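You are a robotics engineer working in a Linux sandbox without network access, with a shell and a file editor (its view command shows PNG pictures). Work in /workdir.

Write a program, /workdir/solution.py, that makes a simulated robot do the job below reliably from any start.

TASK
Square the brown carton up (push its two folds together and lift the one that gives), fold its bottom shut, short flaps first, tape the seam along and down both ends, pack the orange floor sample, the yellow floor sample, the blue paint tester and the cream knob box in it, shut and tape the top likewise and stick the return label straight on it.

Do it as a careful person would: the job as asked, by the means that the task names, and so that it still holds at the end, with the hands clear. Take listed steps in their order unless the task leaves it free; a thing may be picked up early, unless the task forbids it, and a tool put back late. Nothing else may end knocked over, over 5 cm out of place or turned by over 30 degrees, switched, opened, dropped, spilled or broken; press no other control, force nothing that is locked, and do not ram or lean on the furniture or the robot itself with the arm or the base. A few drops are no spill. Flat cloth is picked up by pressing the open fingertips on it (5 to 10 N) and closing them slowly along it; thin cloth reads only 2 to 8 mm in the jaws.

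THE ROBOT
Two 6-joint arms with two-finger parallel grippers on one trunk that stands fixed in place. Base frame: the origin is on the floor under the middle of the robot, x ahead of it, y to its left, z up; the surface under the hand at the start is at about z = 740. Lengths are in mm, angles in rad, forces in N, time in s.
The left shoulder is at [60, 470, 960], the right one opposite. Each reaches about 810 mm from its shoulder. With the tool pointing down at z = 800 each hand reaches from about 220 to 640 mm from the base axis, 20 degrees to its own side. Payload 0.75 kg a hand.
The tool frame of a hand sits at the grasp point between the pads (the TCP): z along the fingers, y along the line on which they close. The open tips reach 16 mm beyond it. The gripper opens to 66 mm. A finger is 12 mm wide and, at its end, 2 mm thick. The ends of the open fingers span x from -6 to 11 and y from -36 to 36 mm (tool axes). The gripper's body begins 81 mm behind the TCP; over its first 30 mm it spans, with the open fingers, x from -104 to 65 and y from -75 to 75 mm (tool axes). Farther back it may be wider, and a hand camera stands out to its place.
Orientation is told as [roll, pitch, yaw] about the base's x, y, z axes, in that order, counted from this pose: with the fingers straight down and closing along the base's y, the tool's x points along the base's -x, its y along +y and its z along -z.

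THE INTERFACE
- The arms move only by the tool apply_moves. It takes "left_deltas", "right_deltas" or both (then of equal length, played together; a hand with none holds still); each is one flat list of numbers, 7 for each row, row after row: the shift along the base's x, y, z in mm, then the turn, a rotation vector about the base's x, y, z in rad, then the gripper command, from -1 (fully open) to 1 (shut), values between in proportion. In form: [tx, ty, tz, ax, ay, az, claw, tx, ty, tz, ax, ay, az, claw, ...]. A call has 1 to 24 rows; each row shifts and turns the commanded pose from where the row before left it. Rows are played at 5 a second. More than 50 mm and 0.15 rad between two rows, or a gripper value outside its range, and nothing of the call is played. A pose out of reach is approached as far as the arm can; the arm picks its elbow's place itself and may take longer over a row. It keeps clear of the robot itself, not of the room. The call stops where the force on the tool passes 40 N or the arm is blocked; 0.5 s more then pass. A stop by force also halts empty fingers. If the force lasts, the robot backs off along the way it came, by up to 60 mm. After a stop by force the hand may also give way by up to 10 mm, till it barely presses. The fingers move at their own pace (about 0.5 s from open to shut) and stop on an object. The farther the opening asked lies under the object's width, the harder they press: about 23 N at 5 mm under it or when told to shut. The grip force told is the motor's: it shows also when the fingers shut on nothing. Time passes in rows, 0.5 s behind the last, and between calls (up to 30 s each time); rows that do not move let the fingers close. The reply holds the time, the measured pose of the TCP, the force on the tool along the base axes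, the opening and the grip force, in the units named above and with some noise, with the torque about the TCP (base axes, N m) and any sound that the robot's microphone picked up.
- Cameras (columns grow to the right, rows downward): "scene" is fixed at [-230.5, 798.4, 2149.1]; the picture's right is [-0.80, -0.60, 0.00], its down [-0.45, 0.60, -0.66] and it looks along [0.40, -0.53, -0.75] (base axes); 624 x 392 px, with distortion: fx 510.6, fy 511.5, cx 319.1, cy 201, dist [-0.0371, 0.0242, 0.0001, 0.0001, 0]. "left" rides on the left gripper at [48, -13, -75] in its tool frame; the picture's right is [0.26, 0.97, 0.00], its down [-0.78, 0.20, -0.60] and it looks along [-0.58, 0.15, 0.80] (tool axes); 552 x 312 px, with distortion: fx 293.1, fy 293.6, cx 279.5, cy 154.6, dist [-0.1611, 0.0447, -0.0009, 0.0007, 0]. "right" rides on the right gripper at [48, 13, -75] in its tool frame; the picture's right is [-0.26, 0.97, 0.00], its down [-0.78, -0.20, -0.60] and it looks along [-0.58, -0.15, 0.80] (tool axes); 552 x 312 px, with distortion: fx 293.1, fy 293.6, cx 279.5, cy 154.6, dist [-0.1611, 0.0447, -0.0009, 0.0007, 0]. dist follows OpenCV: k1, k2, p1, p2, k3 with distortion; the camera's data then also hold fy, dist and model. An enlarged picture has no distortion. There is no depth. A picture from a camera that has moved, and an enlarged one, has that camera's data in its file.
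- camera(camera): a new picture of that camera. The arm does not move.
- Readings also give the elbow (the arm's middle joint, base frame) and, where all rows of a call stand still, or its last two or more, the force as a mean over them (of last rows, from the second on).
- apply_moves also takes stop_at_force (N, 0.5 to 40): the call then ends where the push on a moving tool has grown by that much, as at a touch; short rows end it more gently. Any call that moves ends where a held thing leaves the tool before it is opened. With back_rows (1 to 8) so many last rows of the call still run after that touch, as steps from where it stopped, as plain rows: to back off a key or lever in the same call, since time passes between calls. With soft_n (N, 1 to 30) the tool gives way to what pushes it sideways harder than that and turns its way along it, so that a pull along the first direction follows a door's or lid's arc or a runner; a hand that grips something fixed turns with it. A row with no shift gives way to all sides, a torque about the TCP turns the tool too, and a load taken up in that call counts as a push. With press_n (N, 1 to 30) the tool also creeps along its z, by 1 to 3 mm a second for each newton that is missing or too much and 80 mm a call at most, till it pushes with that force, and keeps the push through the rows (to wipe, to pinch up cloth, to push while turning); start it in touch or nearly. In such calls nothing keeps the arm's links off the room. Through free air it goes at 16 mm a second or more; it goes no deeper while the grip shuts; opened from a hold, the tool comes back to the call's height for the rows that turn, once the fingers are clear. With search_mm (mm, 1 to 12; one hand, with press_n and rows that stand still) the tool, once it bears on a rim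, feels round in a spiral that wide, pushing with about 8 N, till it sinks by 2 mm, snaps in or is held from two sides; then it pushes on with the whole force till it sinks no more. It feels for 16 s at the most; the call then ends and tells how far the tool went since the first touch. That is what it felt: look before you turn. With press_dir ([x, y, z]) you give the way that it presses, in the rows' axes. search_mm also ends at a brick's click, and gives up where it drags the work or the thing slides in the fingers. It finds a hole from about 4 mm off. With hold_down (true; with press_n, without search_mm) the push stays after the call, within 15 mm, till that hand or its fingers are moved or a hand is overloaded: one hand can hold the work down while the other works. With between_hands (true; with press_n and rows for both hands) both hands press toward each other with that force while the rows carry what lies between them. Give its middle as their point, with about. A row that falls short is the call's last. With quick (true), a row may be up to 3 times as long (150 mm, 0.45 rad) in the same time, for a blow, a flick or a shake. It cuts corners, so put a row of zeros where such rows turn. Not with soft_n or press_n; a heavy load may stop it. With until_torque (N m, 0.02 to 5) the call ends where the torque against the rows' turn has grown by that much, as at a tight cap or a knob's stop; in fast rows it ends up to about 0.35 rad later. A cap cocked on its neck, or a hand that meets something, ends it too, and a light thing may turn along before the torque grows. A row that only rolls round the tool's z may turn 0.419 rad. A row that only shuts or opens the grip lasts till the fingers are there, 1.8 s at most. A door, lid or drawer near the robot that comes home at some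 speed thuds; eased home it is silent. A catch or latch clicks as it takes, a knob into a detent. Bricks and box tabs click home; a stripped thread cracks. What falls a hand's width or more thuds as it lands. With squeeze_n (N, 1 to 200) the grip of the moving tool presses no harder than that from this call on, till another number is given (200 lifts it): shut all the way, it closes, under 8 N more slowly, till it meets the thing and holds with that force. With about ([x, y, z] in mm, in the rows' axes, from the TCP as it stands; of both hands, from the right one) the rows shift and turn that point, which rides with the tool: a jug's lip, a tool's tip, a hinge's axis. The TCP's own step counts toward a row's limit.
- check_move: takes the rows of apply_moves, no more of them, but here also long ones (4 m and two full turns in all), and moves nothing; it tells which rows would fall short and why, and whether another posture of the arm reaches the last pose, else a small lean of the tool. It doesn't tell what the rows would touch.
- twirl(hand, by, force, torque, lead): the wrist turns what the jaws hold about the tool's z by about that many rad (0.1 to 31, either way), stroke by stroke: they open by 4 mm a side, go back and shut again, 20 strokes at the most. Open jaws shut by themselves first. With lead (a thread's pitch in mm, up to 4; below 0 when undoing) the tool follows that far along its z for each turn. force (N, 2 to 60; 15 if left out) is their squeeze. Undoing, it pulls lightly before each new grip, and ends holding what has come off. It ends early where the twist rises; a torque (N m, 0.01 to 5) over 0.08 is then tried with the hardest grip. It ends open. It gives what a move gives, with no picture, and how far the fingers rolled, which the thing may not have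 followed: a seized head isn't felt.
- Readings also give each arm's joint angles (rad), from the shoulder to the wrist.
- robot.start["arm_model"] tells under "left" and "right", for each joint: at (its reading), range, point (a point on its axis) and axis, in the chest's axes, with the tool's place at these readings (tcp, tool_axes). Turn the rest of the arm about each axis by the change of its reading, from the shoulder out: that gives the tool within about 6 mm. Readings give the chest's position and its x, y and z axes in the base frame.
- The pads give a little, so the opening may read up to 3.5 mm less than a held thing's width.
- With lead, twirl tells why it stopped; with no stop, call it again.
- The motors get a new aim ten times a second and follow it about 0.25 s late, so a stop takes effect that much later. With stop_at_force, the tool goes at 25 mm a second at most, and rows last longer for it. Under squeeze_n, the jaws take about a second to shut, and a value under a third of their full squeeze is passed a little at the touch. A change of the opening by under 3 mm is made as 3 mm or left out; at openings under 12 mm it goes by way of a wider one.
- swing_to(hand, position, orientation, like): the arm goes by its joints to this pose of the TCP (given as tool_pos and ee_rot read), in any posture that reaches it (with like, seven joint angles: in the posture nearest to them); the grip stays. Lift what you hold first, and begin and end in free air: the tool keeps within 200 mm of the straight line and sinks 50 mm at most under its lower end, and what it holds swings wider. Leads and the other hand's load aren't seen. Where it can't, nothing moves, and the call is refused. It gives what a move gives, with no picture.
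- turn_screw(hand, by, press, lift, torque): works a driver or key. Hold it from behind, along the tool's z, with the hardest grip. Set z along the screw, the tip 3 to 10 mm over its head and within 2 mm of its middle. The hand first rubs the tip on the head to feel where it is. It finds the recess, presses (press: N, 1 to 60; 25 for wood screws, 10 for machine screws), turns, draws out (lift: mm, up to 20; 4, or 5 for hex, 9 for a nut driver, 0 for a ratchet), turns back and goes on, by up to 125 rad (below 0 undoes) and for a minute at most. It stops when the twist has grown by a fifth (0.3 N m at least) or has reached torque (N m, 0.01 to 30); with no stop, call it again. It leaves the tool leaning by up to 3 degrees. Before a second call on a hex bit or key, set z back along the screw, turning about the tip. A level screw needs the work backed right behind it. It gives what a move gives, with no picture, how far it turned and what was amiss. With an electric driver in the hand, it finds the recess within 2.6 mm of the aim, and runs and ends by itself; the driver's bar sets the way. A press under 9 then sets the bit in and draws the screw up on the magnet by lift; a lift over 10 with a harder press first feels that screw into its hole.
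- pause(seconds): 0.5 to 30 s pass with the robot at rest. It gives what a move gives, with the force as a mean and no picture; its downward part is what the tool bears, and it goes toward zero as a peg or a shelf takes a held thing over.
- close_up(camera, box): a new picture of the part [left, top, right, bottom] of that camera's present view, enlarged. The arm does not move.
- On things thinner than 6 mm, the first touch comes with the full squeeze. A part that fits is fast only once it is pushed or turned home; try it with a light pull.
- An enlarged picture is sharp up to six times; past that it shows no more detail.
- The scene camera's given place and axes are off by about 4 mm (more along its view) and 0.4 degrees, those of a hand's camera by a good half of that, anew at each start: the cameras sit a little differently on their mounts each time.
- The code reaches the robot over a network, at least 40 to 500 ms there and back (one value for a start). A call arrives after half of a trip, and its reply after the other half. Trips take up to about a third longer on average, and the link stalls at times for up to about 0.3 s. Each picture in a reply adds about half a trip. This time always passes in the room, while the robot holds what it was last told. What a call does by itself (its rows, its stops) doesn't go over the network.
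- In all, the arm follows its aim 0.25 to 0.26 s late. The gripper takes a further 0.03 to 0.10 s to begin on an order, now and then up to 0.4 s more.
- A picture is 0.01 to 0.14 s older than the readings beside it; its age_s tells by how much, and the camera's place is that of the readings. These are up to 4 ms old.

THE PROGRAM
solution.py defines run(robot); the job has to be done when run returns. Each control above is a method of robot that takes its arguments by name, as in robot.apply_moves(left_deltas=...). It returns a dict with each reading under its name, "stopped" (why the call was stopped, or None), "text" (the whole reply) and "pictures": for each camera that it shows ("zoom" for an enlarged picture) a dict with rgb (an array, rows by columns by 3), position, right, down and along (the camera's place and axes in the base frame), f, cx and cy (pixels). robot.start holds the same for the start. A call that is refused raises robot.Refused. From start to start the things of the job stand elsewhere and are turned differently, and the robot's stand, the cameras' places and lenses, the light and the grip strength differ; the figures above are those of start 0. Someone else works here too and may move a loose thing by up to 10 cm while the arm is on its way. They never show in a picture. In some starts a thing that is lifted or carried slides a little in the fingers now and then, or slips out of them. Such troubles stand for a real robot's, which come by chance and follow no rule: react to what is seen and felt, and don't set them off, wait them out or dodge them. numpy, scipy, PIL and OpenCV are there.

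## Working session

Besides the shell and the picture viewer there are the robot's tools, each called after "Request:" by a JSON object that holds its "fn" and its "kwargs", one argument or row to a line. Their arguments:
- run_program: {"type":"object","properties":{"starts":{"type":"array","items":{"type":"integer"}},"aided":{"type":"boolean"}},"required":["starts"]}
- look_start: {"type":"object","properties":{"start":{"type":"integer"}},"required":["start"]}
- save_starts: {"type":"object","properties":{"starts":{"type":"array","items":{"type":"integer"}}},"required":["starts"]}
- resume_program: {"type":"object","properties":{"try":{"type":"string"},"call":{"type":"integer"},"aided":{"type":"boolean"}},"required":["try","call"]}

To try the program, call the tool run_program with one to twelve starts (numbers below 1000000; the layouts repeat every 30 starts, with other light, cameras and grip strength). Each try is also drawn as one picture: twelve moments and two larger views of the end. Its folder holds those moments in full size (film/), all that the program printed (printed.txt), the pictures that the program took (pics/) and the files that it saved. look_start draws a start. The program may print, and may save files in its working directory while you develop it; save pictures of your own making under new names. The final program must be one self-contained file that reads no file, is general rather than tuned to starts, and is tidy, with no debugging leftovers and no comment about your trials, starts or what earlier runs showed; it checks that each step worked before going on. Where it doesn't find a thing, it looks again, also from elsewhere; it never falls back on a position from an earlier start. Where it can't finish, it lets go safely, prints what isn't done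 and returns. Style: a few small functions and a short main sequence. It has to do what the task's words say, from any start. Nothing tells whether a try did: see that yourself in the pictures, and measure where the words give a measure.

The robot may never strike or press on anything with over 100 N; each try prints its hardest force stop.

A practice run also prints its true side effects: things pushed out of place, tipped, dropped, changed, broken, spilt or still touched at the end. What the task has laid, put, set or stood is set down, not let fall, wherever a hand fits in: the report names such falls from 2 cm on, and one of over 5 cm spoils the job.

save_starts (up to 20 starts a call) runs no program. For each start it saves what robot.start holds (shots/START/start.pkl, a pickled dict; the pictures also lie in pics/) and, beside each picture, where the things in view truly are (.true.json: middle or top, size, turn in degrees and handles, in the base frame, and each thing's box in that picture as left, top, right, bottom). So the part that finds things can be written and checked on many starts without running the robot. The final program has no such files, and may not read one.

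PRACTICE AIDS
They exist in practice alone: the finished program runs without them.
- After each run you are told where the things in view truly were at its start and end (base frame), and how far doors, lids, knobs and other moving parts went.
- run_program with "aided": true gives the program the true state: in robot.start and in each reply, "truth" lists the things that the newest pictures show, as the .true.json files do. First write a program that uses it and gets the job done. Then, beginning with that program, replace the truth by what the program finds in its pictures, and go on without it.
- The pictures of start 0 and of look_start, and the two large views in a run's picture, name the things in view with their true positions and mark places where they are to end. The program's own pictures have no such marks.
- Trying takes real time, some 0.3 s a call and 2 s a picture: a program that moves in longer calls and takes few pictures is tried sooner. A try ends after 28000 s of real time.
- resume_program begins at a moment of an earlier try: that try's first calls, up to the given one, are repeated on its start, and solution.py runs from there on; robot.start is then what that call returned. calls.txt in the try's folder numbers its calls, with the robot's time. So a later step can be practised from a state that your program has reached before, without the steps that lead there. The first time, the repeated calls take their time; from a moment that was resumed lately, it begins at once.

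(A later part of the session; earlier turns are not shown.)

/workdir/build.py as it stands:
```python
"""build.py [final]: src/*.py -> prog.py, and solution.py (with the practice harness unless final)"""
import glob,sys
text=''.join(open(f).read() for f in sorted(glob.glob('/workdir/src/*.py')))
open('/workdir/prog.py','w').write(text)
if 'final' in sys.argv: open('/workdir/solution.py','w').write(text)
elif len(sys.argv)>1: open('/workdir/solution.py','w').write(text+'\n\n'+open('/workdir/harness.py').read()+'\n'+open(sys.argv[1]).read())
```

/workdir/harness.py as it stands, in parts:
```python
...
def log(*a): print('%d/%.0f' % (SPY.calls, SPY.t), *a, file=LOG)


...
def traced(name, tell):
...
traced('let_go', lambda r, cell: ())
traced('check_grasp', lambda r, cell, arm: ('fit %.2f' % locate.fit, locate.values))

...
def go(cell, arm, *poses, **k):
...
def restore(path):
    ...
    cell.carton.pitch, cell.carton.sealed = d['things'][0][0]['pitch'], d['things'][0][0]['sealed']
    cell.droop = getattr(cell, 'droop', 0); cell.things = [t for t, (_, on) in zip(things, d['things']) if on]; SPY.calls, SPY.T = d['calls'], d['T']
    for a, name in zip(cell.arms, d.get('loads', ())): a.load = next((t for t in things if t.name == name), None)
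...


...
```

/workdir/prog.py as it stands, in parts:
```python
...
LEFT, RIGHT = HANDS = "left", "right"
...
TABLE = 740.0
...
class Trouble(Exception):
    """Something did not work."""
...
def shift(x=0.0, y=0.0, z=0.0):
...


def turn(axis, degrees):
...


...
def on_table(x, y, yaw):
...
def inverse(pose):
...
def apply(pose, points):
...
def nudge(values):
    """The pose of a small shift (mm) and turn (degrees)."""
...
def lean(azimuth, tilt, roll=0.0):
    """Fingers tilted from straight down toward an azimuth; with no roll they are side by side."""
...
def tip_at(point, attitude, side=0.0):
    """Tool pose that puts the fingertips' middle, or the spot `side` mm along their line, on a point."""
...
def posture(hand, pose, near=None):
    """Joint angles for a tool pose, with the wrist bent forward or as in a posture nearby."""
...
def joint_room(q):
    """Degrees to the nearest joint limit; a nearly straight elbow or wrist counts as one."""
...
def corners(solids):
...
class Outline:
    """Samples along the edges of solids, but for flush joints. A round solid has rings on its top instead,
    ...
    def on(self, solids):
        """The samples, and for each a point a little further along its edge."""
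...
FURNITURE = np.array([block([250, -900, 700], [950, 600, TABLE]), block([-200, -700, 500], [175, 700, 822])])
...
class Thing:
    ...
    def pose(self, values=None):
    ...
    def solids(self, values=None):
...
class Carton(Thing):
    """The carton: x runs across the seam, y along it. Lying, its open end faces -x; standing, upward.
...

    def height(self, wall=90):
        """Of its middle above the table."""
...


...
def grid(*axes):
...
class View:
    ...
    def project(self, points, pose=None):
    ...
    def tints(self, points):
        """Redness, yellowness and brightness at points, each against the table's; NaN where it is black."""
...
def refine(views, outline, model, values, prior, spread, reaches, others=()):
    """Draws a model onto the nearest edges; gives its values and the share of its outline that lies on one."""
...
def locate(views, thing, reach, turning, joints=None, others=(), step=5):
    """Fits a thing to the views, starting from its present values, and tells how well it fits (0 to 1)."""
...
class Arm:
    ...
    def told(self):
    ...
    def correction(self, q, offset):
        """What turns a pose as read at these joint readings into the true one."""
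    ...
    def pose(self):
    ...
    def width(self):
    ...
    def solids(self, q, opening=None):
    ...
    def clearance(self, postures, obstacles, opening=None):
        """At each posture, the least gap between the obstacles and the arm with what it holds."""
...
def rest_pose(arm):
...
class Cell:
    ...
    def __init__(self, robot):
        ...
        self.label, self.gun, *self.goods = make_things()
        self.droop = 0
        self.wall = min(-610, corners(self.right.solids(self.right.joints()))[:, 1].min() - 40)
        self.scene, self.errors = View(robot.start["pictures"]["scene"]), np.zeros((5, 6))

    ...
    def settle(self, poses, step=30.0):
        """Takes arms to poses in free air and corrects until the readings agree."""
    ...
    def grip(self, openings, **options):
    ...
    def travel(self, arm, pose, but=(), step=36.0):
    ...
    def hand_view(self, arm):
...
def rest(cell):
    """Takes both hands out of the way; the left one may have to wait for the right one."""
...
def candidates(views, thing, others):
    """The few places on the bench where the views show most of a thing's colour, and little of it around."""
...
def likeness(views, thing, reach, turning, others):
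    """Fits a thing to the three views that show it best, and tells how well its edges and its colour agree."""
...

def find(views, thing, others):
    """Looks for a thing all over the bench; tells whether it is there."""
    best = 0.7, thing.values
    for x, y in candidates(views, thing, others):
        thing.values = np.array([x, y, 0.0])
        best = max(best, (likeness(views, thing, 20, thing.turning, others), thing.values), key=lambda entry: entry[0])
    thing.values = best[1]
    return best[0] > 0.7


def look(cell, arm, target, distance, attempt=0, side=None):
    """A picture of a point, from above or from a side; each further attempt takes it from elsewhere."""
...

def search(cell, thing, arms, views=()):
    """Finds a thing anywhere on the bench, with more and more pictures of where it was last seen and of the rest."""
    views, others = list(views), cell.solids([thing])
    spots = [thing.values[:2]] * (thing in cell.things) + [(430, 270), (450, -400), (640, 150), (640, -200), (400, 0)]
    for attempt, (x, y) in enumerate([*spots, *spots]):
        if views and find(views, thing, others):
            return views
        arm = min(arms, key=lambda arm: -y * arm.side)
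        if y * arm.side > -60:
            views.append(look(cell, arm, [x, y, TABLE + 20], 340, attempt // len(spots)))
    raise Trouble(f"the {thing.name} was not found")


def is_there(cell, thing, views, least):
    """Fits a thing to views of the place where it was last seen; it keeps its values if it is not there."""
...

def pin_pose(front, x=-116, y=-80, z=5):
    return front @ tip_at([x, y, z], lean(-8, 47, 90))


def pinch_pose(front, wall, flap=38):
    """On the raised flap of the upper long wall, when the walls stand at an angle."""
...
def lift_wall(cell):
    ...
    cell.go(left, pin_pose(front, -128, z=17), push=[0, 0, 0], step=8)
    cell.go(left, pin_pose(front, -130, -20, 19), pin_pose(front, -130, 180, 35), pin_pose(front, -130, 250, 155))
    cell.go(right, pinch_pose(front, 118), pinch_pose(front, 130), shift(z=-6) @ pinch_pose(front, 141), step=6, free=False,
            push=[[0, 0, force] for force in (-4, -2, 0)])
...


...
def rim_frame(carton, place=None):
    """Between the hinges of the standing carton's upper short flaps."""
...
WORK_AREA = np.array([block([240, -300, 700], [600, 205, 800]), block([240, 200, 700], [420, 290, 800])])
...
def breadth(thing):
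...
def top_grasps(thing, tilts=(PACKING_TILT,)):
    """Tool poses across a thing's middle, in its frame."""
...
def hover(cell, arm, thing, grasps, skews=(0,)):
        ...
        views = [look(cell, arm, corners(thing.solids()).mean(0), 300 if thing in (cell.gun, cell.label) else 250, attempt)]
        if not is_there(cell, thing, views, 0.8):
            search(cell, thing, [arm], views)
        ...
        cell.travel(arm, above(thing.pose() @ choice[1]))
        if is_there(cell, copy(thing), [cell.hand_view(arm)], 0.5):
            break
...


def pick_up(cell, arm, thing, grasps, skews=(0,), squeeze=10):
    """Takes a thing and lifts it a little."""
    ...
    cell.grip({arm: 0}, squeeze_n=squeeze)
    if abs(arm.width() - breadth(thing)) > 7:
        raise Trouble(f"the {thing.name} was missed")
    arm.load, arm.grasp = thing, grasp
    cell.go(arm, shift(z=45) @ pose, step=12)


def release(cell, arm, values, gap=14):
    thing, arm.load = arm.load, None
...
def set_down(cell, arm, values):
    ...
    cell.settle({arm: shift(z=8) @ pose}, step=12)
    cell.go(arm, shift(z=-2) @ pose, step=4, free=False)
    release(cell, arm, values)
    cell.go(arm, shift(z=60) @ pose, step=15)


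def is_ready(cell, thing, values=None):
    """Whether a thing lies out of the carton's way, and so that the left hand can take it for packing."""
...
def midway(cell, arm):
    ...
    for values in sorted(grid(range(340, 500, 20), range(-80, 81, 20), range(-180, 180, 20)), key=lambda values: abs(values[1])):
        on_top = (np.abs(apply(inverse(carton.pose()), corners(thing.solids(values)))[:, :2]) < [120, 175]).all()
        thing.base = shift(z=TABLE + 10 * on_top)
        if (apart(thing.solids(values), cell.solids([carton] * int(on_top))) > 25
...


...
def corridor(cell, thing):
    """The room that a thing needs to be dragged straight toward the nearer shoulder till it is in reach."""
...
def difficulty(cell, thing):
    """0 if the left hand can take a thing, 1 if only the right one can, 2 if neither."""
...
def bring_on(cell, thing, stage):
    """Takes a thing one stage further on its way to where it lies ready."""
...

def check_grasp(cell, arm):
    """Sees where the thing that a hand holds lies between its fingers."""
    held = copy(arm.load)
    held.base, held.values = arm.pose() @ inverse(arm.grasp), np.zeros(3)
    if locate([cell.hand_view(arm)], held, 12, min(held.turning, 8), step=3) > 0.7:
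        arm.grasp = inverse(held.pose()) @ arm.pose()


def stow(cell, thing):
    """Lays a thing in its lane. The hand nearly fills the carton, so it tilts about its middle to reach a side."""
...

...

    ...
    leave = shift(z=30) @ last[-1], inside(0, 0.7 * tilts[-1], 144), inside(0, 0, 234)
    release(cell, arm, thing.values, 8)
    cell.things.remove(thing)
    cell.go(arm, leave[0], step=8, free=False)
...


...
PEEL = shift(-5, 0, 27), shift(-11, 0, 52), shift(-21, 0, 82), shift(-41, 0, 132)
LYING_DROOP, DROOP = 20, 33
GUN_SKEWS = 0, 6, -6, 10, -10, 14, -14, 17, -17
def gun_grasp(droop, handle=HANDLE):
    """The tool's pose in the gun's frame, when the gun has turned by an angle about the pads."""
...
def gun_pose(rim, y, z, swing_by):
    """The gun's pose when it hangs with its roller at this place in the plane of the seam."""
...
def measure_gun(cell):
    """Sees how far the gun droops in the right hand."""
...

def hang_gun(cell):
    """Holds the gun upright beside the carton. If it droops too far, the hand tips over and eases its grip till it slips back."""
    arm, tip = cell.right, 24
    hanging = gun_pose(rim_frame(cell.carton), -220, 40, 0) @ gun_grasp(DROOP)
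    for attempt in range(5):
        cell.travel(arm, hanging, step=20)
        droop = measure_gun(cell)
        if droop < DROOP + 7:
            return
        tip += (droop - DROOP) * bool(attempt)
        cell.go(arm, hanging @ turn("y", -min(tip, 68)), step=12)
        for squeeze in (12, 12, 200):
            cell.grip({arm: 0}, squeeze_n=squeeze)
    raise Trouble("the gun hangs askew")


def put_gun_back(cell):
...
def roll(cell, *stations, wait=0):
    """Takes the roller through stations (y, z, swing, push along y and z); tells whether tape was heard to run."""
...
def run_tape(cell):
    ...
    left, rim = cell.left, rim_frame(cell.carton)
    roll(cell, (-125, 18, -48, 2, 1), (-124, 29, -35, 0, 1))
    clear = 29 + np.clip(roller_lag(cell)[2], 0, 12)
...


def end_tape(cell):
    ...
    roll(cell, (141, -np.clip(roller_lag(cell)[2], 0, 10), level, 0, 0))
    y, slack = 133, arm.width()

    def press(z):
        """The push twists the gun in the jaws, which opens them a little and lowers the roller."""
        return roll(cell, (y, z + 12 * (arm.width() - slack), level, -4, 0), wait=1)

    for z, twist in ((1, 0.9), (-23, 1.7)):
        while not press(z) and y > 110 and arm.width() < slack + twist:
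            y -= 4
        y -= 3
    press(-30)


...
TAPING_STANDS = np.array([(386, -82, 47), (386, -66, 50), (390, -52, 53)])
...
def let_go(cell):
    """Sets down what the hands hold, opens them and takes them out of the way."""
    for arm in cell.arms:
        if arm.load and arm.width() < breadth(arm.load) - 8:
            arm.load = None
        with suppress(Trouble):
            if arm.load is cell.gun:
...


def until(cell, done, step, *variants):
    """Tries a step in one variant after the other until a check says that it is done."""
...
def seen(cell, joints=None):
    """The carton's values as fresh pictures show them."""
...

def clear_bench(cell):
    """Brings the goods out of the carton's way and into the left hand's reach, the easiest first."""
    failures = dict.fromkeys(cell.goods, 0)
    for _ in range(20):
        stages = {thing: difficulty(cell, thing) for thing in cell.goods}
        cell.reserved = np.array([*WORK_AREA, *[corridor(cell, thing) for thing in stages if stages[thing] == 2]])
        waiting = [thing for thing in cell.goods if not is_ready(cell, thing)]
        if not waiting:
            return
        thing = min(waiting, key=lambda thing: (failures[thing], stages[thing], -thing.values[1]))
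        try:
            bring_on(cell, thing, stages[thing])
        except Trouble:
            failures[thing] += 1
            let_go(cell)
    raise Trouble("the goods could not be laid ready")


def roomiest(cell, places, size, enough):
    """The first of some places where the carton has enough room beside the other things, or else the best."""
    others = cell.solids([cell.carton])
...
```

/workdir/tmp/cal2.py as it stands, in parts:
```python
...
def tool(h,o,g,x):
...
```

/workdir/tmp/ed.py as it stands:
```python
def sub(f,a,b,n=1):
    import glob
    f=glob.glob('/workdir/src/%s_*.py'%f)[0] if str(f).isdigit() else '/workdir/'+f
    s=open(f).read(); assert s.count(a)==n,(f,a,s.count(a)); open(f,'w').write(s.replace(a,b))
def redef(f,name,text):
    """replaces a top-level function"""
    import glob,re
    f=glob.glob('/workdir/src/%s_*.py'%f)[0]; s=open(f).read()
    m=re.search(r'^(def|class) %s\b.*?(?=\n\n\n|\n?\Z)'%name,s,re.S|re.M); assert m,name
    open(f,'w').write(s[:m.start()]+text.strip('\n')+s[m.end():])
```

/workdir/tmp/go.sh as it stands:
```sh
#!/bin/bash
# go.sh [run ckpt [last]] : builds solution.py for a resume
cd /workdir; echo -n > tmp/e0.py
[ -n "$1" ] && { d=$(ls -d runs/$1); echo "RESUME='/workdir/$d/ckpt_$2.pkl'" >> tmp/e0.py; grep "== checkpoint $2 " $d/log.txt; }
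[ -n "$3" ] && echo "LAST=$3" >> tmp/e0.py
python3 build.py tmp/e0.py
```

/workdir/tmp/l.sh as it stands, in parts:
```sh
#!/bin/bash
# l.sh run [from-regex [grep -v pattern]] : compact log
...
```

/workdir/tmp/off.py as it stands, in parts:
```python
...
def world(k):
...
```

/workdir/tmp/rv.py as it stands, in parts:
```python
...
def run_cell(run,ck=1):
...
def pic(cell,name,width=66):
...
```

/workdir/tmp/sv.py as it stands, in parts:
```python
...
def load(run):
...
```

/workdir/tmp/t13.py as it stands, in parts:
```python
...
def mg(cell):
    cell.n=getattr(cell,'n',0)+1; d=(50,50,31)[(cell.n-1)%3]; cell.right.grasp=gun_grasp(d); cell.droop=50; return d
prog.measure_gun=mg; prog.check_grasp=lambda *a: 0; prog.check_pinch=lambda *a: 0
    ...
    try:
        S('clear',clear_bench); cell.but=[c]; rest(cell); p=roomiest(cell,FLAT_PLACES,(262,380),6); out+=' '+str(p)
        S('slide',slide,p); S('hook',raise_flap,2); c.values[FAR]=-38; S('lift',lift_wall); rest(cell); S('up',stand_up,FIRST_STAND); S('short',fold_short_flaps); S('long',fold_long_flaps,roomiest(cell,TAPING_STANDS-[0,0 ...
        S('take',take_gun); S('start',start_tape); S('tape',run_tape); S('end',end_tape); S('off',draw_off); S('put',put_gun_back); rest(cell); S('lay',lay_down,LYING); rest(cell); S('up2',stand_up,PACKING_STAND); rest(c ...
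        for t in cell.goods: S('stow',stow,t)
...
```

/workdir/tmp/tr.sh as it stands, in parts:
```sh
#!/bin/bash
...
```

View /workdir/tmp/a.png

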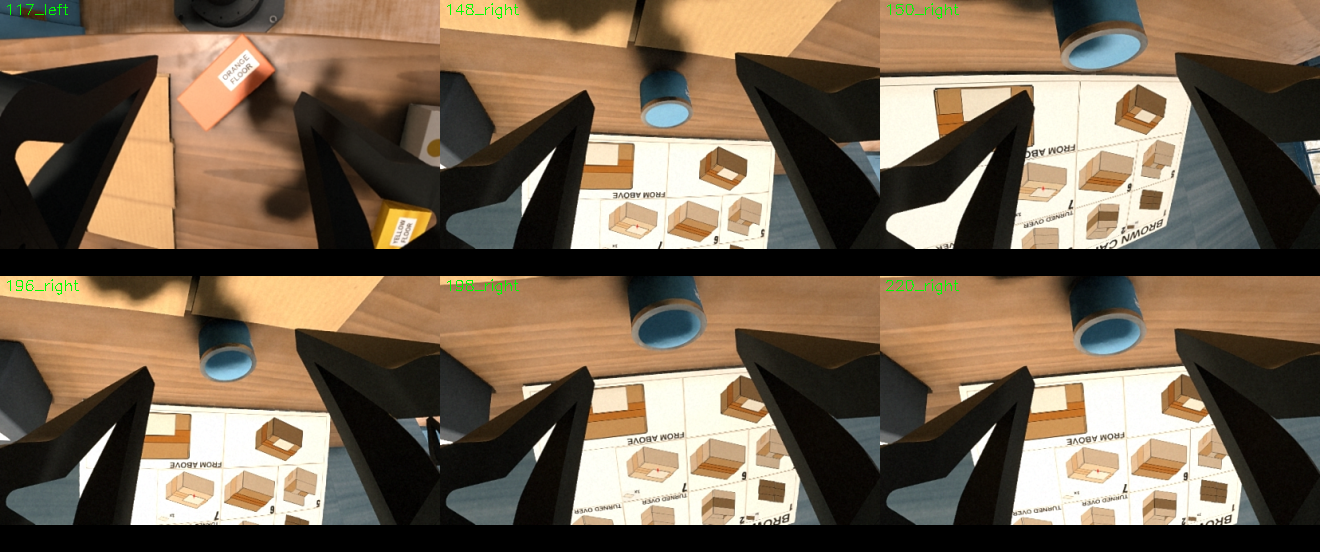

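```bash
cd /workdir/tmp && grep -n "def draw" -A8 sv.py; cat > t33.py <<'EOF'
from rv import *
cell=run_cell('095_start1'); t=cell.goods[3]; out=[]
for name,v0 in (('148_right',(616,-33)),('196_right',(586,-37)),('218_right',(600,-34))):
    v=pic(cell,name); t.values=np.array([v0[0]+5,v0[1]+4,0.]); P=v.project(Outline(t.solids(),4,t.rounds).on(t.solids())[0]); c=P.mean(0).astype(int)
    im=cv2.resize(v.rgb[max(c[1]-70,0):max(c[1]-70,0)+110,c[0]-55:c[0]+55],None,fx=4,fy=4,interpolation=cv2.INTER_CUBIC)
    for p in (P-[c[0]-55,max(c[1]-70,0)]+.5)*4: cv2.circle(im,tuple(p.astype(int)),1,(255,0,0),-1)
    out.append(im); t.values[:2]=v0; print(name,v.pose[:3,3].round(),locate([v],t,12,0,step=4),t.values)
cv2.imwrite('a.png',np.hstack(out)[:,:,::-1])
o=cell.goods[0]; v=pic(cell,'117_left'); o.values=np.array([310,149,-45.]); print(locate([v],o,12,10,step=4),o.values, [x.round(2) for x in v.tints(apply(o.solids()[0],grid([-.6,0,.6],[0],[1])))])
EOF
timeout 100 python3 t33.py
```

```text
8:def draw(v,solids,rounds=(),zoom=1,others=()):
9-    im=cv2.resize(v.rgb[:,:,::-1],None,fx=zoom,fy=zoom,interpolation=cv2.INTER_CUBIC); P=Outline(solids,5,rounds).on(solids)[0]; P=P[v.shows(P,np.array([*solids,*others]))]
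10-    for u in v.project(P): cv2.circle(im,tuple(int(round(x)) for x in (u+.5)*zoom-.5),1,(0,255,0),-1)
11-    return im
12-def sheet(ims,cols,w=552,h=312):
13-    out=[]
14-    for im in ims:
15-        s=min(w/im.shape[1],h/im.shape[0]); im=cv2.resize(im,None,fx=s,fy=s,interpolation=cv2.INTER_AREA) if s!=1 else im; c=np.zeros((h,w,3),np.uint8); c[:im.shape[0],:im.shape[1]]=im[:h,:w]; out.append(c)
16-    while len(out)%cols: out.append(out[0]*0)
148_right [ 436. -100.  904.] 0.9281045751633987 [620.6 -28.9   0. ]
196_right [ 435. -101.  913.] 0.9673202614379085 [591.8 -33.1   0. ]
218_right [ 394. -113.  914.] 0.954248366013072 [604.5 -30.8   0. ]
0.7965116279069767 [311.5 146.7 -44.2] [array([-0.3, -0. ,  0. ], dtype=float32), array([-0.3, -0. , -0. ], dtype=float32), array([0.6, 0.3, 0.3], dtype=float32)]
```

View /workdir/tmp/a.png

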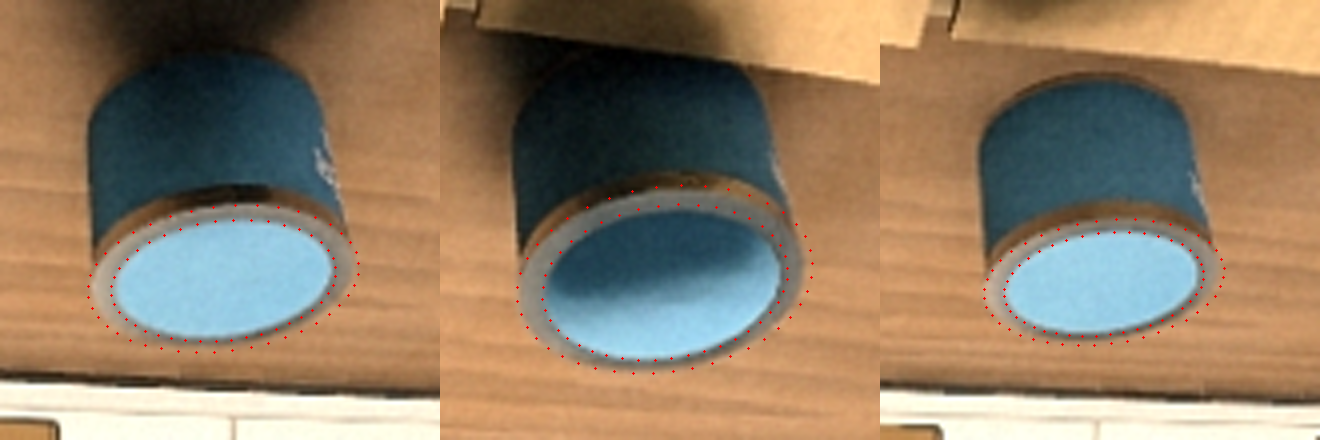

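```bash
cd /workdir && W=140 tmp/l.sh 095_start3 "checkpoint 2" | head -9;  W=200 tmp/tr.sh 095_start3 231 235; W=130 tmp/l.sh 095_start3 "checkpoint 1" "XXX" | sed -n '2,22p'; W=130 tmp/l.sh 095_start5 "checkpoint 1" "XXX" | sed -n '2,26p';  grep -E "yellow" runs/095_start6/log.txt | sed -E 's/  */ /g' | cut -c1-120 | head
```

```text
== 095_start3
177/415 == checkpoint 2 after lay the goods ready 
181/422 watch_carton fit 0.96 [501 -163 23 2 0 0 0 0] | [468 -87 742] -67.0/0 lw:2
191/444 slide l err[1 1 0] w0 r err[2 -1 -4] w0 | [459 57 742] -88.0/0 lw:2
195/452 watch_carton fit 0.98 [463 -25 2 2 0 0 0 0] | [459 57 742] -88.0/0 lw:2
213/492 raise_flap l err[-2 2 -9] w66 r err[1 -1 -7] w24 | [449 48 742] -85.0/0 bbf:-38 lw:2
217/501 watch_carton fit 0.95 [457 -34 4 2 0 0 -38 0] | [449 48 742] -85.0/0 bbf:-38 lw:2
233/549 ~ left hand OOR (row 8: the arm would meet the robot's body; short by 12.0 mm and 0.0 rad) ['lift_wall:1040', 'play:651']
234/550 ~ left hand OOR (row 1: the arm would meet the robot's body; short by 44.0 mm and 0.017 rad) ['lift_wall:1040', 'play:651']
231 [square_up:1721, lift_wall:1037] r err[-0 3 -1] w2.7 F[-1 -2 8] q[67 22 104 -85 26 -149] | [452 48 742] -86.0/0 bbf:-34 lw:108
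232 [square_up:1721, lift_wall:1039] l err[-3 2 -7] w0.0 F[1 -7 -4] q[-78 55 72 59 55 -21] | [452 48 742] -86.0/0 bbf:-34 lw:108
234 [square_up:1721, lift_wall:1040] l err[0 0 0] w0.0 F[1 -4 -4] q[-73 28 125 84 43 -53] | [452 48 742] -86.0/0 bbf:-34 lw:108
235 [square_up:1721, let_go:1662] l err[-0 0 0] w0.0 F[1 -5 -5] q[-73 28 125 84 43 -53] | [452 48 742] -86.0/0 bbf:-34 lw:108
56/186 == checkpoint 1 after find the things 
58/190 is_there yellow sample fit 0.97 [548 209 -1] miss [0 -0 -0]
60/194 is_there yellow sample fit 0.42 [548 209 -1] miss [0 -0 -0]
62/197 is_there yellow sample fit 0.93 [548 209 -1] miss [0 -0 0]
64/201 is_there yellow sample fit 0.50 [548 209 -1] miss [0 -0 0]
71/212 pick_up yellow sample l err[-1 2 -8] w48 r err[2 -0 8] w66
75/221 release [0 1 1]
76/223 set_down [370 370 0]
78/226 is_there orange sample fit 0.95 [404 108 -28] miss [1 -1 -1]
80/229 is_there orange sample fit 0.53 [403 107 -27] miss [0 -2 0]
87/240 pick_up orange sample l err[-1 -1 -5] w50 r err[2 0 8] w66
88/242 !! stopped in row 1 (left hand): the held thing left the tool ['travel:714', 'play:651']
88/242 set_down TROUBLE a move was stopped (stopped in row 1 (left hand): the held thing left the tool)
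96/259 let_go
98/265 is_there paint tester fit 0.91 [676 -164 2] miss [1 -2 0]
100/268 is_there paint tester fit 0.94 [676 -164 2] miss [1 -2 0]
108/280 pick_up paint tester l err[-0 -0 -1] w20 r err[-1 0 -12] w52
114/293 release [-1 3 1]
115/295 set_down [340 40 20]
118/305 is_there paint tester fit 0.97 [341 45 20] miss [1 -1 0]
120/310 is_there paint tester fit 0.96 [341 45 20] miss [1 -1 0]
56/166 == checkpoint 1 after find the things 
58/168 is_there orange sample fit 0.78 [308 296 -43] miss [-5 1 1]
58/168 search orange sample [309 295 -44] miss [-4 0 0]
60/171 is_there orange sample fit 0.73 [306 298 -43] miss [-7 3 1]
66/179 pick_up TROUBLE the orange sample was missed
74/193 let_go
76/198 is_there yellow sample fit 0.87 [483 278 26] miss [-6 2 0]
78/201 is_there yellow sample fit 0.34 [483 278 26] miss [-6 2 0]
80/203 is_there yellow sample fit 0.93 [483 278 26] miss [-6 2 -0]
82/206 is_there yellow sample fit 0.94 [481 277 26] miss [-8 1 0]
87/213 pick_up yellow sample l err[1 -1 -2] w48 r err[1 -3 -0] w66
92/220 !! stopped in row 2 (left hand): the force on the tool passed its limit at 49 N ; the commanded pose is now the mea ['set_d
92/220 set_down TROUBLE a move was stopped (stopped in row 2 (left hand): the force on the tool passed its limit at 49 N )
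97/227 release [0 1 -1]
98/229 set_down [483 278 26]
106/242 let_go
109/249 is_there knob box fit 0.93 [639 76 -26] miss [-6 4 -0]
111/251 is_there knob box fit 0.58 [638 79 -26] miss [-7 7 0]
120/262 pick_up knob box l err[0 1 -9] w44 r err[-1 0 -0] w66
127/276 release [4 2 3]
128/278 set_down [390 355 -60]
130/284 is_there orange sample fit 0.24 [309 295 -44] miss [-74 -25 7]
130/284 search orange sample [377 323 -51] miss [-6 3 0]
130/284 pick_up TROUBLE the orange sample cannot be reached
137/295 let_go
53/135 search yellow sample [436. 136. 87.] miss [2. 2. 1.]
92/213 is_there yellow sample fit 0.97 [437. 134. 87.] miss [3. 0. 1.]
94/218 is_there yellow sample fit 0.52 [440. 128. 79.] miss [ -5. -69. -7.]
101/227 pick_up yellow sample l err[-0. 0. -5.] w25 r err[4. 1. 7.] w66
423/913 is_there yellow sample fit 0.34 [590. 370. 0.] miss [153. 125. 89.]
427/918 search yellow sample [439. 246. -88.] miss [2. 1. 1.]
427/918 pick_up TROUBLE the yellow sample cannot be reached
427/918 stow TROUBLE the yellow sample cannot be reached
436/931 is_there yellow sample fit 0.97 [439. 246. -88.] miss [2. 1. 1.]
436/931 pick_up TROUBLE the yellow sample cannot be reached
```

```bash
cd /workdir && grep -h check_grasp runs/095*/log.txt | awk '{printf "%s%s%s%s%s  ", $4,$5,$6,$7,$8} NR%4==0{print ""}'; echo; grep -h "release" runs/095_start{4,5,7,11}/log.txt | sed -E 's/  */ /g; s/.*release//' | tr '\n' ' '; cat > tmp/t34.py <<'EOF'
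from off import *
r,cell=world(3); L,R=cell.arms; c=cell.carton
def solids(arm,P,o): return arm.solids(posture(arm.hand,P),o)
def ev(place,y,x,z,az,tilt):
    front=on_table(*place)@shift(y=80); c.values[:]=[*(front@shift(y=-80*np.cos(np.radians(107))))[:2,3],place[2],107,0,0,-38,0]
    P=front@tip_at([x,y,z],lean(az,tilt,90)); q=posture(LEFT,P); L.opening=0
    return [round(v) for v in (joint_room(q),L.clearance([q],FURNITURE[1:])[0],L.clearance([q],solids(R,pinch_pose(front,107),2))[0],L.clearance([q],c.solids())[0])]
for y in (-80,-50,-20,40,100,180):
    print(y,'now',ev((450,-34,4),y,-130,np.interp(y,(-20,180),(19,35)),-8,47))
    res=[]
    for x,z,az,tilt in product((-130,-138),(19,32,48),(-8,-20,-35,-50),(30,38,47)):
        e=np.min([ev(p,y,x,z,az,tilt) for p in ((450,-34,4),(452,-10,-4))],0); res.append((min(e[0]-4,e[1]-4,e[2]-25,e[3]*1.5),x,z,az,tilt,e.tolist()))
    for k in sorted(res,reverse=True)[:3]: print('   ',k[1:])
EOF
python3 build.py; cd tmp; timeout 200 python3 t34.py
```

```text
0.84[-3.-2.1.]  0.80[-1.-2.-0.]  0.76[3.-2.-0.]  0.56[0.-0.0.]  
0.81[-10.-3.-1.]  0.88[-1.-0.-0.]  0.74[0.-1.-0.]  0.57[-3.-1.0.]  
0.67[-0.-2.-0.]  0.69[-4.1.0.]  0.49[2.1.-4.]  0.51[0.-1.0.]  
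0.79[5.0.-1.]  0.51[3.-0.4.]  0.52[-7.-1.-0.]  0.71[1.-1.-2.]  
0.63[-3.-2.0.]  
 [ 1. -1. 1.]  [-0. -1. -0.]  [ 1. -1. 0.]  [0. 1. 0.]  [-1. 0. 3.]  [-5. -1. 17.]  [-2. -1. 16.]  [ 0. 3. -0.]  [0. 0. 0.]  [-1. -0. 0.]  [-2. 1. -1.]  [ 0. 1. -1.]  [4. 2. 3.]  [0. 1. 3.]  [4. 0. 3.]  [ 2. -2. 2.]  [-3. 3. -1.]  [1. 2. 3.]  [-4. -0. 15.]  [-3. 3. 7.]  [-1. 3. -1.]  [-1. 1. -0.]  [-1. -0. 0.]  [ 1. -1. 2.]  [-0. -1. -2.]  [-0. 1. -1.]  [ 0. 1. -1.]  [ 0. 0. -0.]  [0. 2. 4.]  [-4. -1. 17.]  [-2. 1. 13.]  [-0. 3. -0.]  [-1. -2. 0.]  [1. 1. 1.]  [ 0. -1. -1.]  [ 1. -1. 1.]  [-1. -0. 1.]  [ 0. -2. 1.]  [2. 1. 0.]  [-2. -1. 1.]  [-4. 1. -4.]  [-2. 3. 2.]  [-4. -2. 14.]  [ 0. 0. 15.]  [-0. 2. -0.]  [-2. 2. 0.] -80 now [10, 4, 25, -1]
    (-130, 19, -8, 47, [10, 4, 25, -1])
    (-130, 19, -20, 47, [15, 5, 23, -1])
    (-130, 19, -35, 47, [19, 2, 24, -1])
-50 now [15, 2, 31, 12]
    (-130, 32, -35, 47, [20, 8, 27, 16])
    (-130, 32, -50, 47, [6, 11, 33, 12])
    (-138, 32, -50, 47, [8, 4, 27, 19])
-20 now [19, 0, 37, 22]
    (-130, 19, -35, 38, [11, 11, 40, 19])
    (-130, 32, -35, 38, [11, 11, 28, 21])
    (-130, 48, -35, 47, [20, 6, 32, 26])
40 now [26, -4, 52, 21]
    (-130, 48, -35, 38, [9, 12, 50, 21])
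    (-138, 48, -35, 30, [8, 20, 40, 19])
    (-130, 48, -20, 38, [19, 9, 28, 28])
100 now [33, -8, 73, 15]
    (-130, 48, -8, 30, [20, 22, 48, 19])
    (-138, 48, -8, 30, [20, 16, 47, 22])
    (-130, 32, -8, 30, [19, 14, 51, 16])
180 now [32, -14, 139, 14]
    (-138, 48, -20, 30, [6, 13, 132, 1])
    (-130, 32, -20, 30, [7, 5, 137, 1])
    (-130, 48, -20, 30, [6, 17, 128, 0])
```

```bash
cd /workdir && python3 - <<'EOF'
import re,glob,os
for run in ('095_start4','095_start11'):
    calls=[l.split() for l in open(f'runs/{run}/calls.txt')]
    ns=[int(l.split('/')[0]) for l in open(f'runs/{run}/log.txt') if 'check_grasp' in l]
    print(run,ns,calls[ns[0]-2:ns[0]+1])
    ts={int(c[0]):float(c[1]) for c in calls if c[0].isdigit()}
    import json
    P=[(f,json.load(open(f))) for f in sorted(glob.glob(f'runs/{run}/pics/*_left.json')) if 'true' not in f]
    print(list(P[0][1].keys()))
    print([os.path.basename(f) for f,j in P if j['position'][2]>1040 and abs(j['position'][1]-40)<70 and 330<j['position'][0]<440][-16:])
EOF
```

```text
095_start4 [351, 377, 405, 432] [['350', '804.6', 's', 'apply_moves'], ['351', '804.8', 's', 'camera'], ['352', '806.5', 's', 'apply_moves']]
['position', 'right', 'down', 'along', 'f', 'cx', 'cy', 'fy', 'dist', 'model', 'age_s']
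['026_left.json', '399_left.json', '426_left.json', '483_left.json']
095_start11 [435, 463, 492, 522] [['434', '975.4', 's', 'apply_moves'], ['435', '975.6', 's', 'camera'], ['436', '977.3', 's', 'apply_moves']]
['position', 'right', 'down', 'along', 'f', 'cx', 'cy', 'fy', 'dist', 'model', 'age_s']
['487_left.json', '516_left.json', '547_left.json', '578_left.json']
```

```bash
cd /workdir/runs/095_start11/pics && python3 /workdir/tmp/sheet.py /workdir/tmp/a.png 2 552 487_left.png 516_left.png 547_left.png 578_left.png
```

```text
(no output)
```

View /workdir/tmp/a.png

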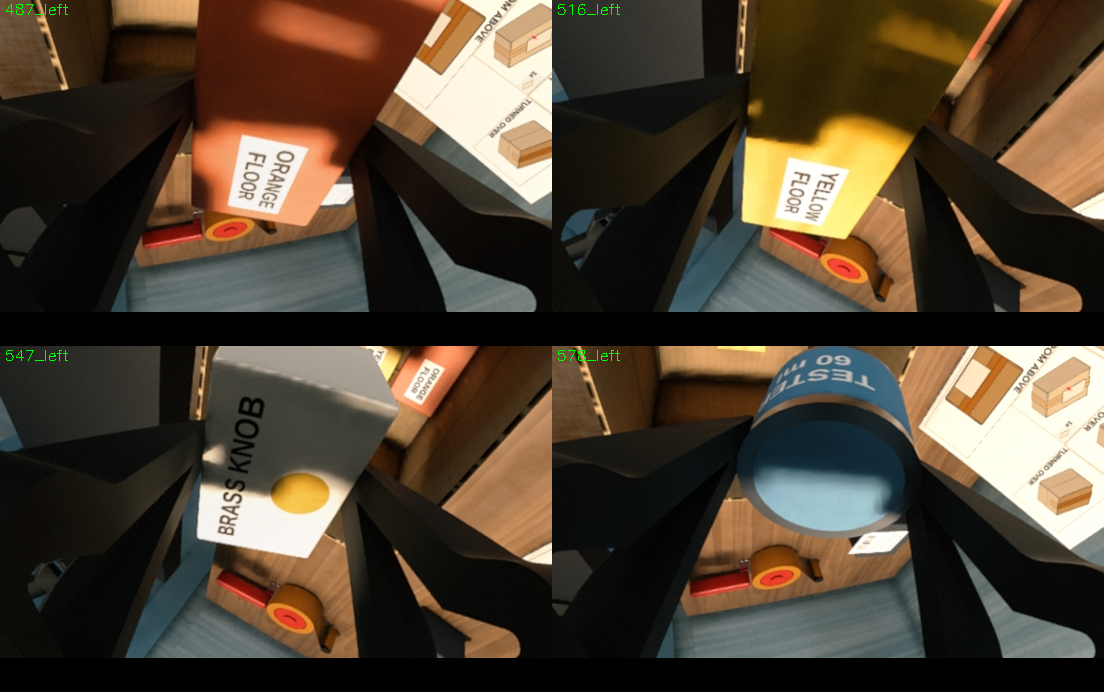

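```bash
cd /workdir/tmp && cat > t35.py <<'EOF'
from rv import *
for run in ('095_start4','095_start5','095_start7','095_start11'):
    cell=run_cell(run); arm=cell.left
    P=[(os.path.basename(f)[:-5],json.load(open(f))) for f in sorted(glob.glob(f'../runs/{run}/pics/*_left.json')) if 'true' not in f]
    names=[f for f,j in P if j['position'][2]>1040 and abs(j['position'][1]-40)<70 and 330<j['position'][0]<440][-4:]
    out=''
    for name,thing in zip(names,cell.goods):
        v=pic(cell,name,breadth(thing)); tool=arm.correction(v.joints,cell.errors[0])@v.told@inverse(arm.mount); pose=tool@inverse(top_grasps(thing)[0]); poses=[v.pose]
        values,fit=refine([v],Outline(thing.boxes,3,thing.rounds),lambda x:(poses,pose@nudge(x)@thing.boxes),np.zeros(6),np.zeros(6),[8,2,4,1,5,2],(24,16,10,6,4,3,2))
        out+=' | %s %.2f %s'%(name[:3],fit,values.round().astype(int))
    print(run,out)
EOF
timeout 100 python3 t35.py
```

```text
095_start4  | 026 0.15 [ 4 -4  0  0  5  1] | 399 0.73 [ 6  0 -2  0  0  0] | 426 0.45 [ 0  0  3  0 -1 -1] | 483 0.94 [ 0  1 -3  0  0  0]
095_start5  | 553 0.68 [4 1 1 1 0 2] | 581 0.71 [-8 -3  4  1  4  0] | 608 0.29 [ 3  1 -3  0  1  0] | 803 0.30 [-7  2  1 -1  6  0]
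095_start7 
095_start11  | 487 0.91 [ 4  0 -4  0  1  1] | 516 0.93 [ 2 -1 -1  0  1  0] | 547 0.92 [ 3 -1 -2  0  0  0] | 578 0.94 [ 1  0 -2  1  0  0]
```

```bash
cd /workdir/tmp && cat > t36.py <<'EOF'
from off import *
c=Carton(); c.pitch=90
S=[(-220,40,0),(-143,-25,-52),(-125,18,-48),(-124,29,-35),(-122,32,-30),(-102,32,-10),(-95,18.5,-5),(15,18.5,0),(85,18.5,10),(106,18.5,20),(124,18.5,32),(136,17,45),(141,3,56),(125,-30,56)]
off=[(148,-30,45),(180,-10,25),(185,50,5),(150,130,0),(-220,130,0)]
for sealed in (0,1):
  for place in TAPING_STANDS:
    c.sealed=sealed; c.values[:3]=place-[0,0,6*sealed]+[2,0,-3]; rim=rim_frame(c); out=''
    for d in (22,26,30,34,38,42,46):
        def Q(S): return np.array([posture(RIGHT,gun_pose(rim,*s)@gun_grasp(d)) for a,b in zip(S,S[1:]) for s in np.linspace(a,b,8)])
        q,o=Q(S),Q(off)
        out+=' |%d: q5 %.0f q46 %.0f q1 %.0f o %.0f/%.0f'%(d,q[:,4].min(),np.abs(q[:,[3,5]]).max(),q[:,1].max(),o[:,4].min(),np.abs(o[:,[3,5]]).max())
    print(sealed,place[2],out)
EOF
timeout 100 python3 t36.py
```

```text
0 47  |22: q5 8 q46 94 q1 33 o 29/83 |26: q5 14 q46 88 q1 35 o 36/78 |30: q5 21 q46 83 q1 37 o 43/73 |34: q5 28 q46 78 q1 40 o 50/69 |38: q5 34 q46 73 q1 44 o 56/65 |42: q5 41 q46 69 q1 48 o 62/62 |46: q5 47 q46 67 q1 55 o 68/59
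0 50  |22: q5 8 q46 93 q1 32 o 30/84 |26: q5 15 q46 87 q1 34 o 36/79 |30: q5 21 q46 81 q1 37 o 43/74 |34: q5 28 q46 77 q1 39 o 50/69 |38: q5 35 q46 72 q1 43 o 55/65 |42: q5 41 q46 69 q1 47 o 61/62 |46: q5 48 q46 66 q1 53 o 67/59
0 53  |22: q5 9 q46 90 q1 36 o 30/85 |26: q5 15 q46 85 q1 38 o 37/80 |30: q5 22 q46 80 q1 39 o 43/74 |34: q5 29 q46 76 q1 41 o 48/70 |38: q5 35 q46 72 q1 44 o 53/66 |42: q5 42 q46 69 q1 46 o 59/62 |46: q5 49 q46 67 q1 50 o 66/59
1 47  |22: q5 8 q46 177 q1 47 o 15/86 |26: q5 1 q46 153 q1 48 o 21/79 |30: q5 6 q46 94 q1 51 o 28/74 |34: q5 12 q46 88 q1 54 o 34/70 |38: q5 19 q46 82 q1 59 o 41/66 |42: q5 25 q46 77 q1 70 o 47/62 |46: q5 32 q46 72 q1 72 o 53/59
1 50  |22: q5 7 q46 169 q1 46 o 15/86 |26: q5 2 q46 104 q1 48 o 21/80 |30: q5 7 q46 92 q1 50 o 28/75 |34: q5 13 q46 86 q1 54 o 34/70 |38: q5 20 q46 81 q1 58 o 41/66 |42: q5 26 q46 76 q1 66 o 48/63 |46: q5 33 q46 71 q1 72 o 54/60
1 53  |22: q5 7 q46 169 q1 45 o 15/87 |26: q5 2 q46 96 q1 47 o 22/81 |30: q5 7 q46 90 q1 49 o 29/76 |34: q5 14 q46 84 q1 52 o 35/71 |38: q5 21 q46 79 q1 56 o 42/67 |42: q5 27 q46 74 q1 62 o 48/63 |46: q5 34 q46 69 q1 71 o 55/60
```

```bash
cd /workdir/tmp && python3 - <<'EOF'
from ed import *
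sub(8,"LYING_DROOP, DROOP = 20, 33","LYING_DROOP, DROOP = 20, 36")
redef(8,'hang_gun','''
def hang_gun(cell):
    """Holds the gun upright beside the carton. If it droops amiss, the hand tips over and eases its grip till it slips."""
    arm, tip, way = cell.right, 12, 0
    hanging = gun_pose(rim_frame(cell.carton), -220, 40, 0) @ gun_grasp(DROOP)
    for attempt in range(7):
        cell.travel(arm, hanging, step=20)
        amiss = measure_gun(cell) - DROOP
        if abs(amiss) < 4.5 + 0.5 * attempt:
            return
        tip, way = np.clip(tip + 1.2 * way * amiss, 0, 55), np.sign(amiss)
        cell.go(arm, hanging @ turn("y", -way * tip), step=12)
        for squeeze in (10, 10, 200):
            cell.grip({arm: 0}, squeeze_n=squeeze)
    raise Trouble("the gun hangs askew")
''')
redef(8,'start_tape','''
def twist(cell):
    """By how much a push has wrenched the jaws open. The roller then lies some twelve times as much lower."""
    return max(cell.right.width() - cell.gun_width, 0)


def start_tape(cell):
    """Presses the tape's end on the carton's right end and rolls up that wall."""
    arm, rim = cell.right, rim_frame(cell.carton)
    for press in (7, 8, 9):
        hang_gun(cell)
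        cell.settle({arm: gun_pose(rim, -143, -24, -52) @ arm.grasp}, step=20)
        cell.gun_width = arm.width()
        heard = roll(cell, (-125, -24, -52, 0, 0), (-125, -24, -52, press, 0), wait=3)
        press -= heard * min(1.5 * twist(cell), 2)
        if roll(cell, (-125, -4 + 8 * twist(cell), -52, press, 0)) or heard:
            roll(cell, (-125, 13 + 8 * twist(cell), -52, press, 0), wait=2)
            return
        roll(cell, (-160, -10, -45, 0, 0))
    raise Trouble("the tape does not take")
''')
sub(8,"""    roll(cell, (-125, 18, -48, 2, 1), (-124, 29, -35, 0, 1))""","""    roll(cell, (-125, 18 + 4 * twist(cell), -48, 2, 1), (-124, 29, -35, 0, 1))""")
sub(8,'''    y, slack = 133, arm.width()

    def press(z):
        """The push twists the gun in the jaws, which opens them a little and lowers the roller."""
        return roll(cell, (y, z + 12 * (arm.width() - slack), level, -4, 0), wait=1)

    for z, twist in ((1, 0.9), (-23, 1.7)):
        while not press(z) and y > 110 and arm.width() < slack + twist:
            y -= 4
        y -= 3
    press(-30)
''','''    y = 133
    for z, most in ((1, 0.9), (-23, 1.7), (-30, 0)):
        while not roll(cell, (y, z + 12 * twist(cell), level, -4, 0), wait=1) and y > 110 and twist(cell) < most:
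            y -= 4
        y -= 3
''')
sub(4,"        self.droop = 0\n","        self.droop = self.gun_width = 0\n")
sub(6,"""    cell.go(left, pin_pose(front, -130, -20, 19), pin_pose(front, -130, 180, 35), pin_pose(front, -130, 250, 155))
""","""    way = (-50, 30, -25, 47), (-10, 36, -30, 40), (40, 48, -22, 36), (100, 48, -8, 30), (170, 60, -8, 30), (250, 160, -8, 35)
    cell.go(left, *[pin_pose(front, -131, *station) for station in way])
""")
redef(6,'pin_pose','''
def pin_pose(front, x=-116, y=-80, z=5, azimuth=-8, tilt=47):
    return front @ tip_at([x, y, z], lean(azimuth, tilt, 90))
''')

# finding things again
sub(5,'''def find(views, thing, others):
    """Looks for a thing all over the bench; tells whether it is there."""
    best = 0.7, thing.values
    for x, y in candidates(views, thing, others):
        thing.values = np.array([x, y, 0.0])
        best = max(best, (likeness(views, thing, 20, thing.turning, others), thing.values), key=lambda entry: entry[0])
    thing.values = best[1]
    return best[0] > 0.7
''','''def find(views, thing, carton, others):
    """Looks for a thing all over the bench; tells whether it is there."""
    best = 0.7, thing.values, thing.base
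    for x, y in candidates(views, thing, others):
        thing.values, thing.base = np.array([x, y, 0.0]), shift(z=TABLE + 9 * carton.covers([[x, y, 0]]))
        fit = likeness(views, thing, 20, thing.turning, others)
        best = max(best, (fit, thing.values, thing.base), key=lambda entry: entry[0])
    fit, thing.values, thing.base = best
    return fit > 0.7
''')
sub(2,'''    def height(self, wall=90):''','''    def covers(self, points):
        """Whether it lies flat under these points."""
        return self.values[3] < 10 and (np.abs(apply(inverse(self.pose()), points)[:, :2]) < [125, 180]).all()

    def height(self, wall=90):''')
sub(7,"""        on_top = (np.abs(apply(inverse(carton.pose()), corners(thing.solids(values)))[:, :2]) < [120, 175]).all()
""","""        on_top = carton.covers(corners(thing.solids(values)))
""")
redef(5,'search','''
def search(cell, thing, arms, views=()):
    """Finds a thing anywhere on the bench, with more and more pictures of where it was last seen and of the rest."""
    views, others, known = list(views), cell.solids([thing]), thing in cell.things
    spots = [thing.values[:2]] * known + [(430, 270), (450, -400), (640, 150), (640, -200), (400, 0)]
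    for attempt, (x, y) in enumerate([*spots, *spots]):
        if views and (find(views, thing, cell.carton, others) or known and attempt == 1 and is_there(cell, thing, views, 0.85, 110)):
            return views
        arm = min(arms, key=lambda arm: -y * arm.side)
        if y * arm.side > -60:
            with suppress(Trouble):
                views.append(look(cell, arm, [x, y, TABLE + 20], 340, attempt // len(spots)))
    raise Trouble(f"the {thing.name} was not found")
''')
redef(5,'is_there','''
def is_there(cell, thing, views, least, reach=12):
    """Fits a thing to views of the place where it was last seen; it keeps its values if it is not there."""
    expected = thing.values
    others = cell.solids([other for other in cell.things if other.name == thing.name])
    there = locate(views, thing, reach, min(thing.turning, 8 + reach), others=others, step=4) > least
    thing.values = thing.values if there else expected
    return there
''')
sub(7,"if not is_there(cell, thing, views, 0.8):","if not is_there(cell, thing, views, 0.72):")
sub(7,"[cell.hand_view(arm)], 0.5):","[cell.hand_view(arm)], 0.7):")
sub(7,'''    if abs(arm.width() - breadth(thing)) > 7:
        raise Trouble(f"the {thing.name} was missed")
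    arm.load, arm.grasp = thing, grasp
    cell.go(arm, shift(z=45) @ pose, step=12)
''','''    arm.load, arm.grasp = thing, grasp
    check_hold(arm)
    cell.go(arm, shift(z=45) @ pose, step=12)
    check_hold(arm)
''')
sub(7,'''def pick_up(''','''def holds(arm):
    return arm.load and abs(arm.width() - breadth(arm.load)) < 9


def check_hold(arm):
    if not holds(arm):
        raise Trouble(f"the {arm.load.name} is not in the fingers")


def pick_up(''')
sub(9,"""        if arm.load and arm.width() < breadth(arm.load) - 8:
            arm.load = None
""","""        arm.load = arm.load if holds(arm) else None
""")
sub(7,"""    cell.go(arm, shift(z=-2) @ pose, step=4, free=False)
    release(cell, arm, values)
""","""    cell.go(arm, shift(z=-2) @ pose, step=4, free=False, stop_at_force=20)
    check_hold(arm)
    release(cell, arm, values)
""")
sub(7,"""    release(cell, arm, thing.values, 8)
""","""    check_hold(arm)
    release(cell, arm, thing.values, 8)
""")
redef(7,'check_grasp','''
def check_grasp(cell, arm):
    """Sees how the thing that a hand holds lies between its fingers."""
    view, thing, pose = cell.hand_view(arm), arm.load, arm.pose() @ inverse(arm.grasp)
    values, fit = refine([view], Outline(thing.boxes, 3, thing.rounds), lambda values: ([view.pose], pose @ nudge(values) @ thing.boxes),
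                         np.zeros(6), np.zeros(6), [8, 2, 4, 1, 5, 2], (24, 16, 10, 6, 4, 3, 2))
    if fit > 0.8:
        arm.grasp = inverse(nudge(values)) @ arm.grasp
''')
redef(9,'clear_bench','''
def clear_bench(cell):
    """Brings the goods out of the carton's way and into the left hand's reach, the easiest first."""
    failures = {thing: 0 for thing in cell.goods if thing in cell.things}
    for _ in range(20):
        stages = {thing: difficulty(cell, thing) for thing in failures}
        cell.reserved = np.array([*WORK_AREA, *[corridor(cell, thing) for thing in stages if stages[thing] == 2]])
        waiting = [thing for thing in stages if not is_ready(cell, thing)]
        if not waiting:
            return
        thing = min(waiting, key=lambda thing: (failures[thing], stages[thing], -thing.values[1]))
        try:
            bring_on(cell, thing, stages[thing])
        except Trouble:
            failures[thing] += 1
            let_go(cell)
            search(cell, thing, cell.arms)
            rest(cell)
    raise Trouble("the goods could not be laid ready")
''')
redef(9,'pack','''
def pack_one(cell, thing, lost):
    if lost:
        search(cell, thing, cell.arms)
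        rest(cell)
        clear_bench(cell)
    cell.travel(cell.right, rest_pose(cell.right))
    stow(cell, thing)


def pack(cell):
    for thing in cell.goods:
        until(cell, lambda: thing not in cell.things, pack_one, [thing, False], [thing, True], [thing, True])
        seen(cell)
''')
sub('harness.py',"traced('check_grasp', lambda r, cell, arm: ('fit %.2f' % locate.fit, locate.values))","""_refine = refine
def refine(*a, **k):
    refine.last = _refine(*a, **k); return refine.last
traced('check_grasp', lambda r, cell, arm: ('fit %.2f' % refine.last[1], refine.last[0]))""")
sub('harness.py',"cell.droop = getattr(cell, 'droop', 0);","cell.droop = getattr(cell, 'droop', 0); cell.gun_width = getattr(cell, 'gun_width', 22);")
sub('tmp/t13.py',"d=(50,50,31)","d=(50,50,35)")
EOF
cd ..; python3 build.py; cd tmp; (timeout 200 python3 t13.py 3 > o5.txt 2>&1 &  timeout 200 python3 t13.py 11 > o1.txt 2>&1; wait); cat o5.txt o1.txt | cut -c1-900; cd ..; tmp/go.sh
```

```text
3  clear{Lknob =-9} (462, -20, 0) label{Rcarto=-1, Lcarto=-1} 515 1157 39s
11  (462, -20, 0) start{Rlabel=2} label{Rcarto=-1, Lcarto=-1} 525 1217 40s
```

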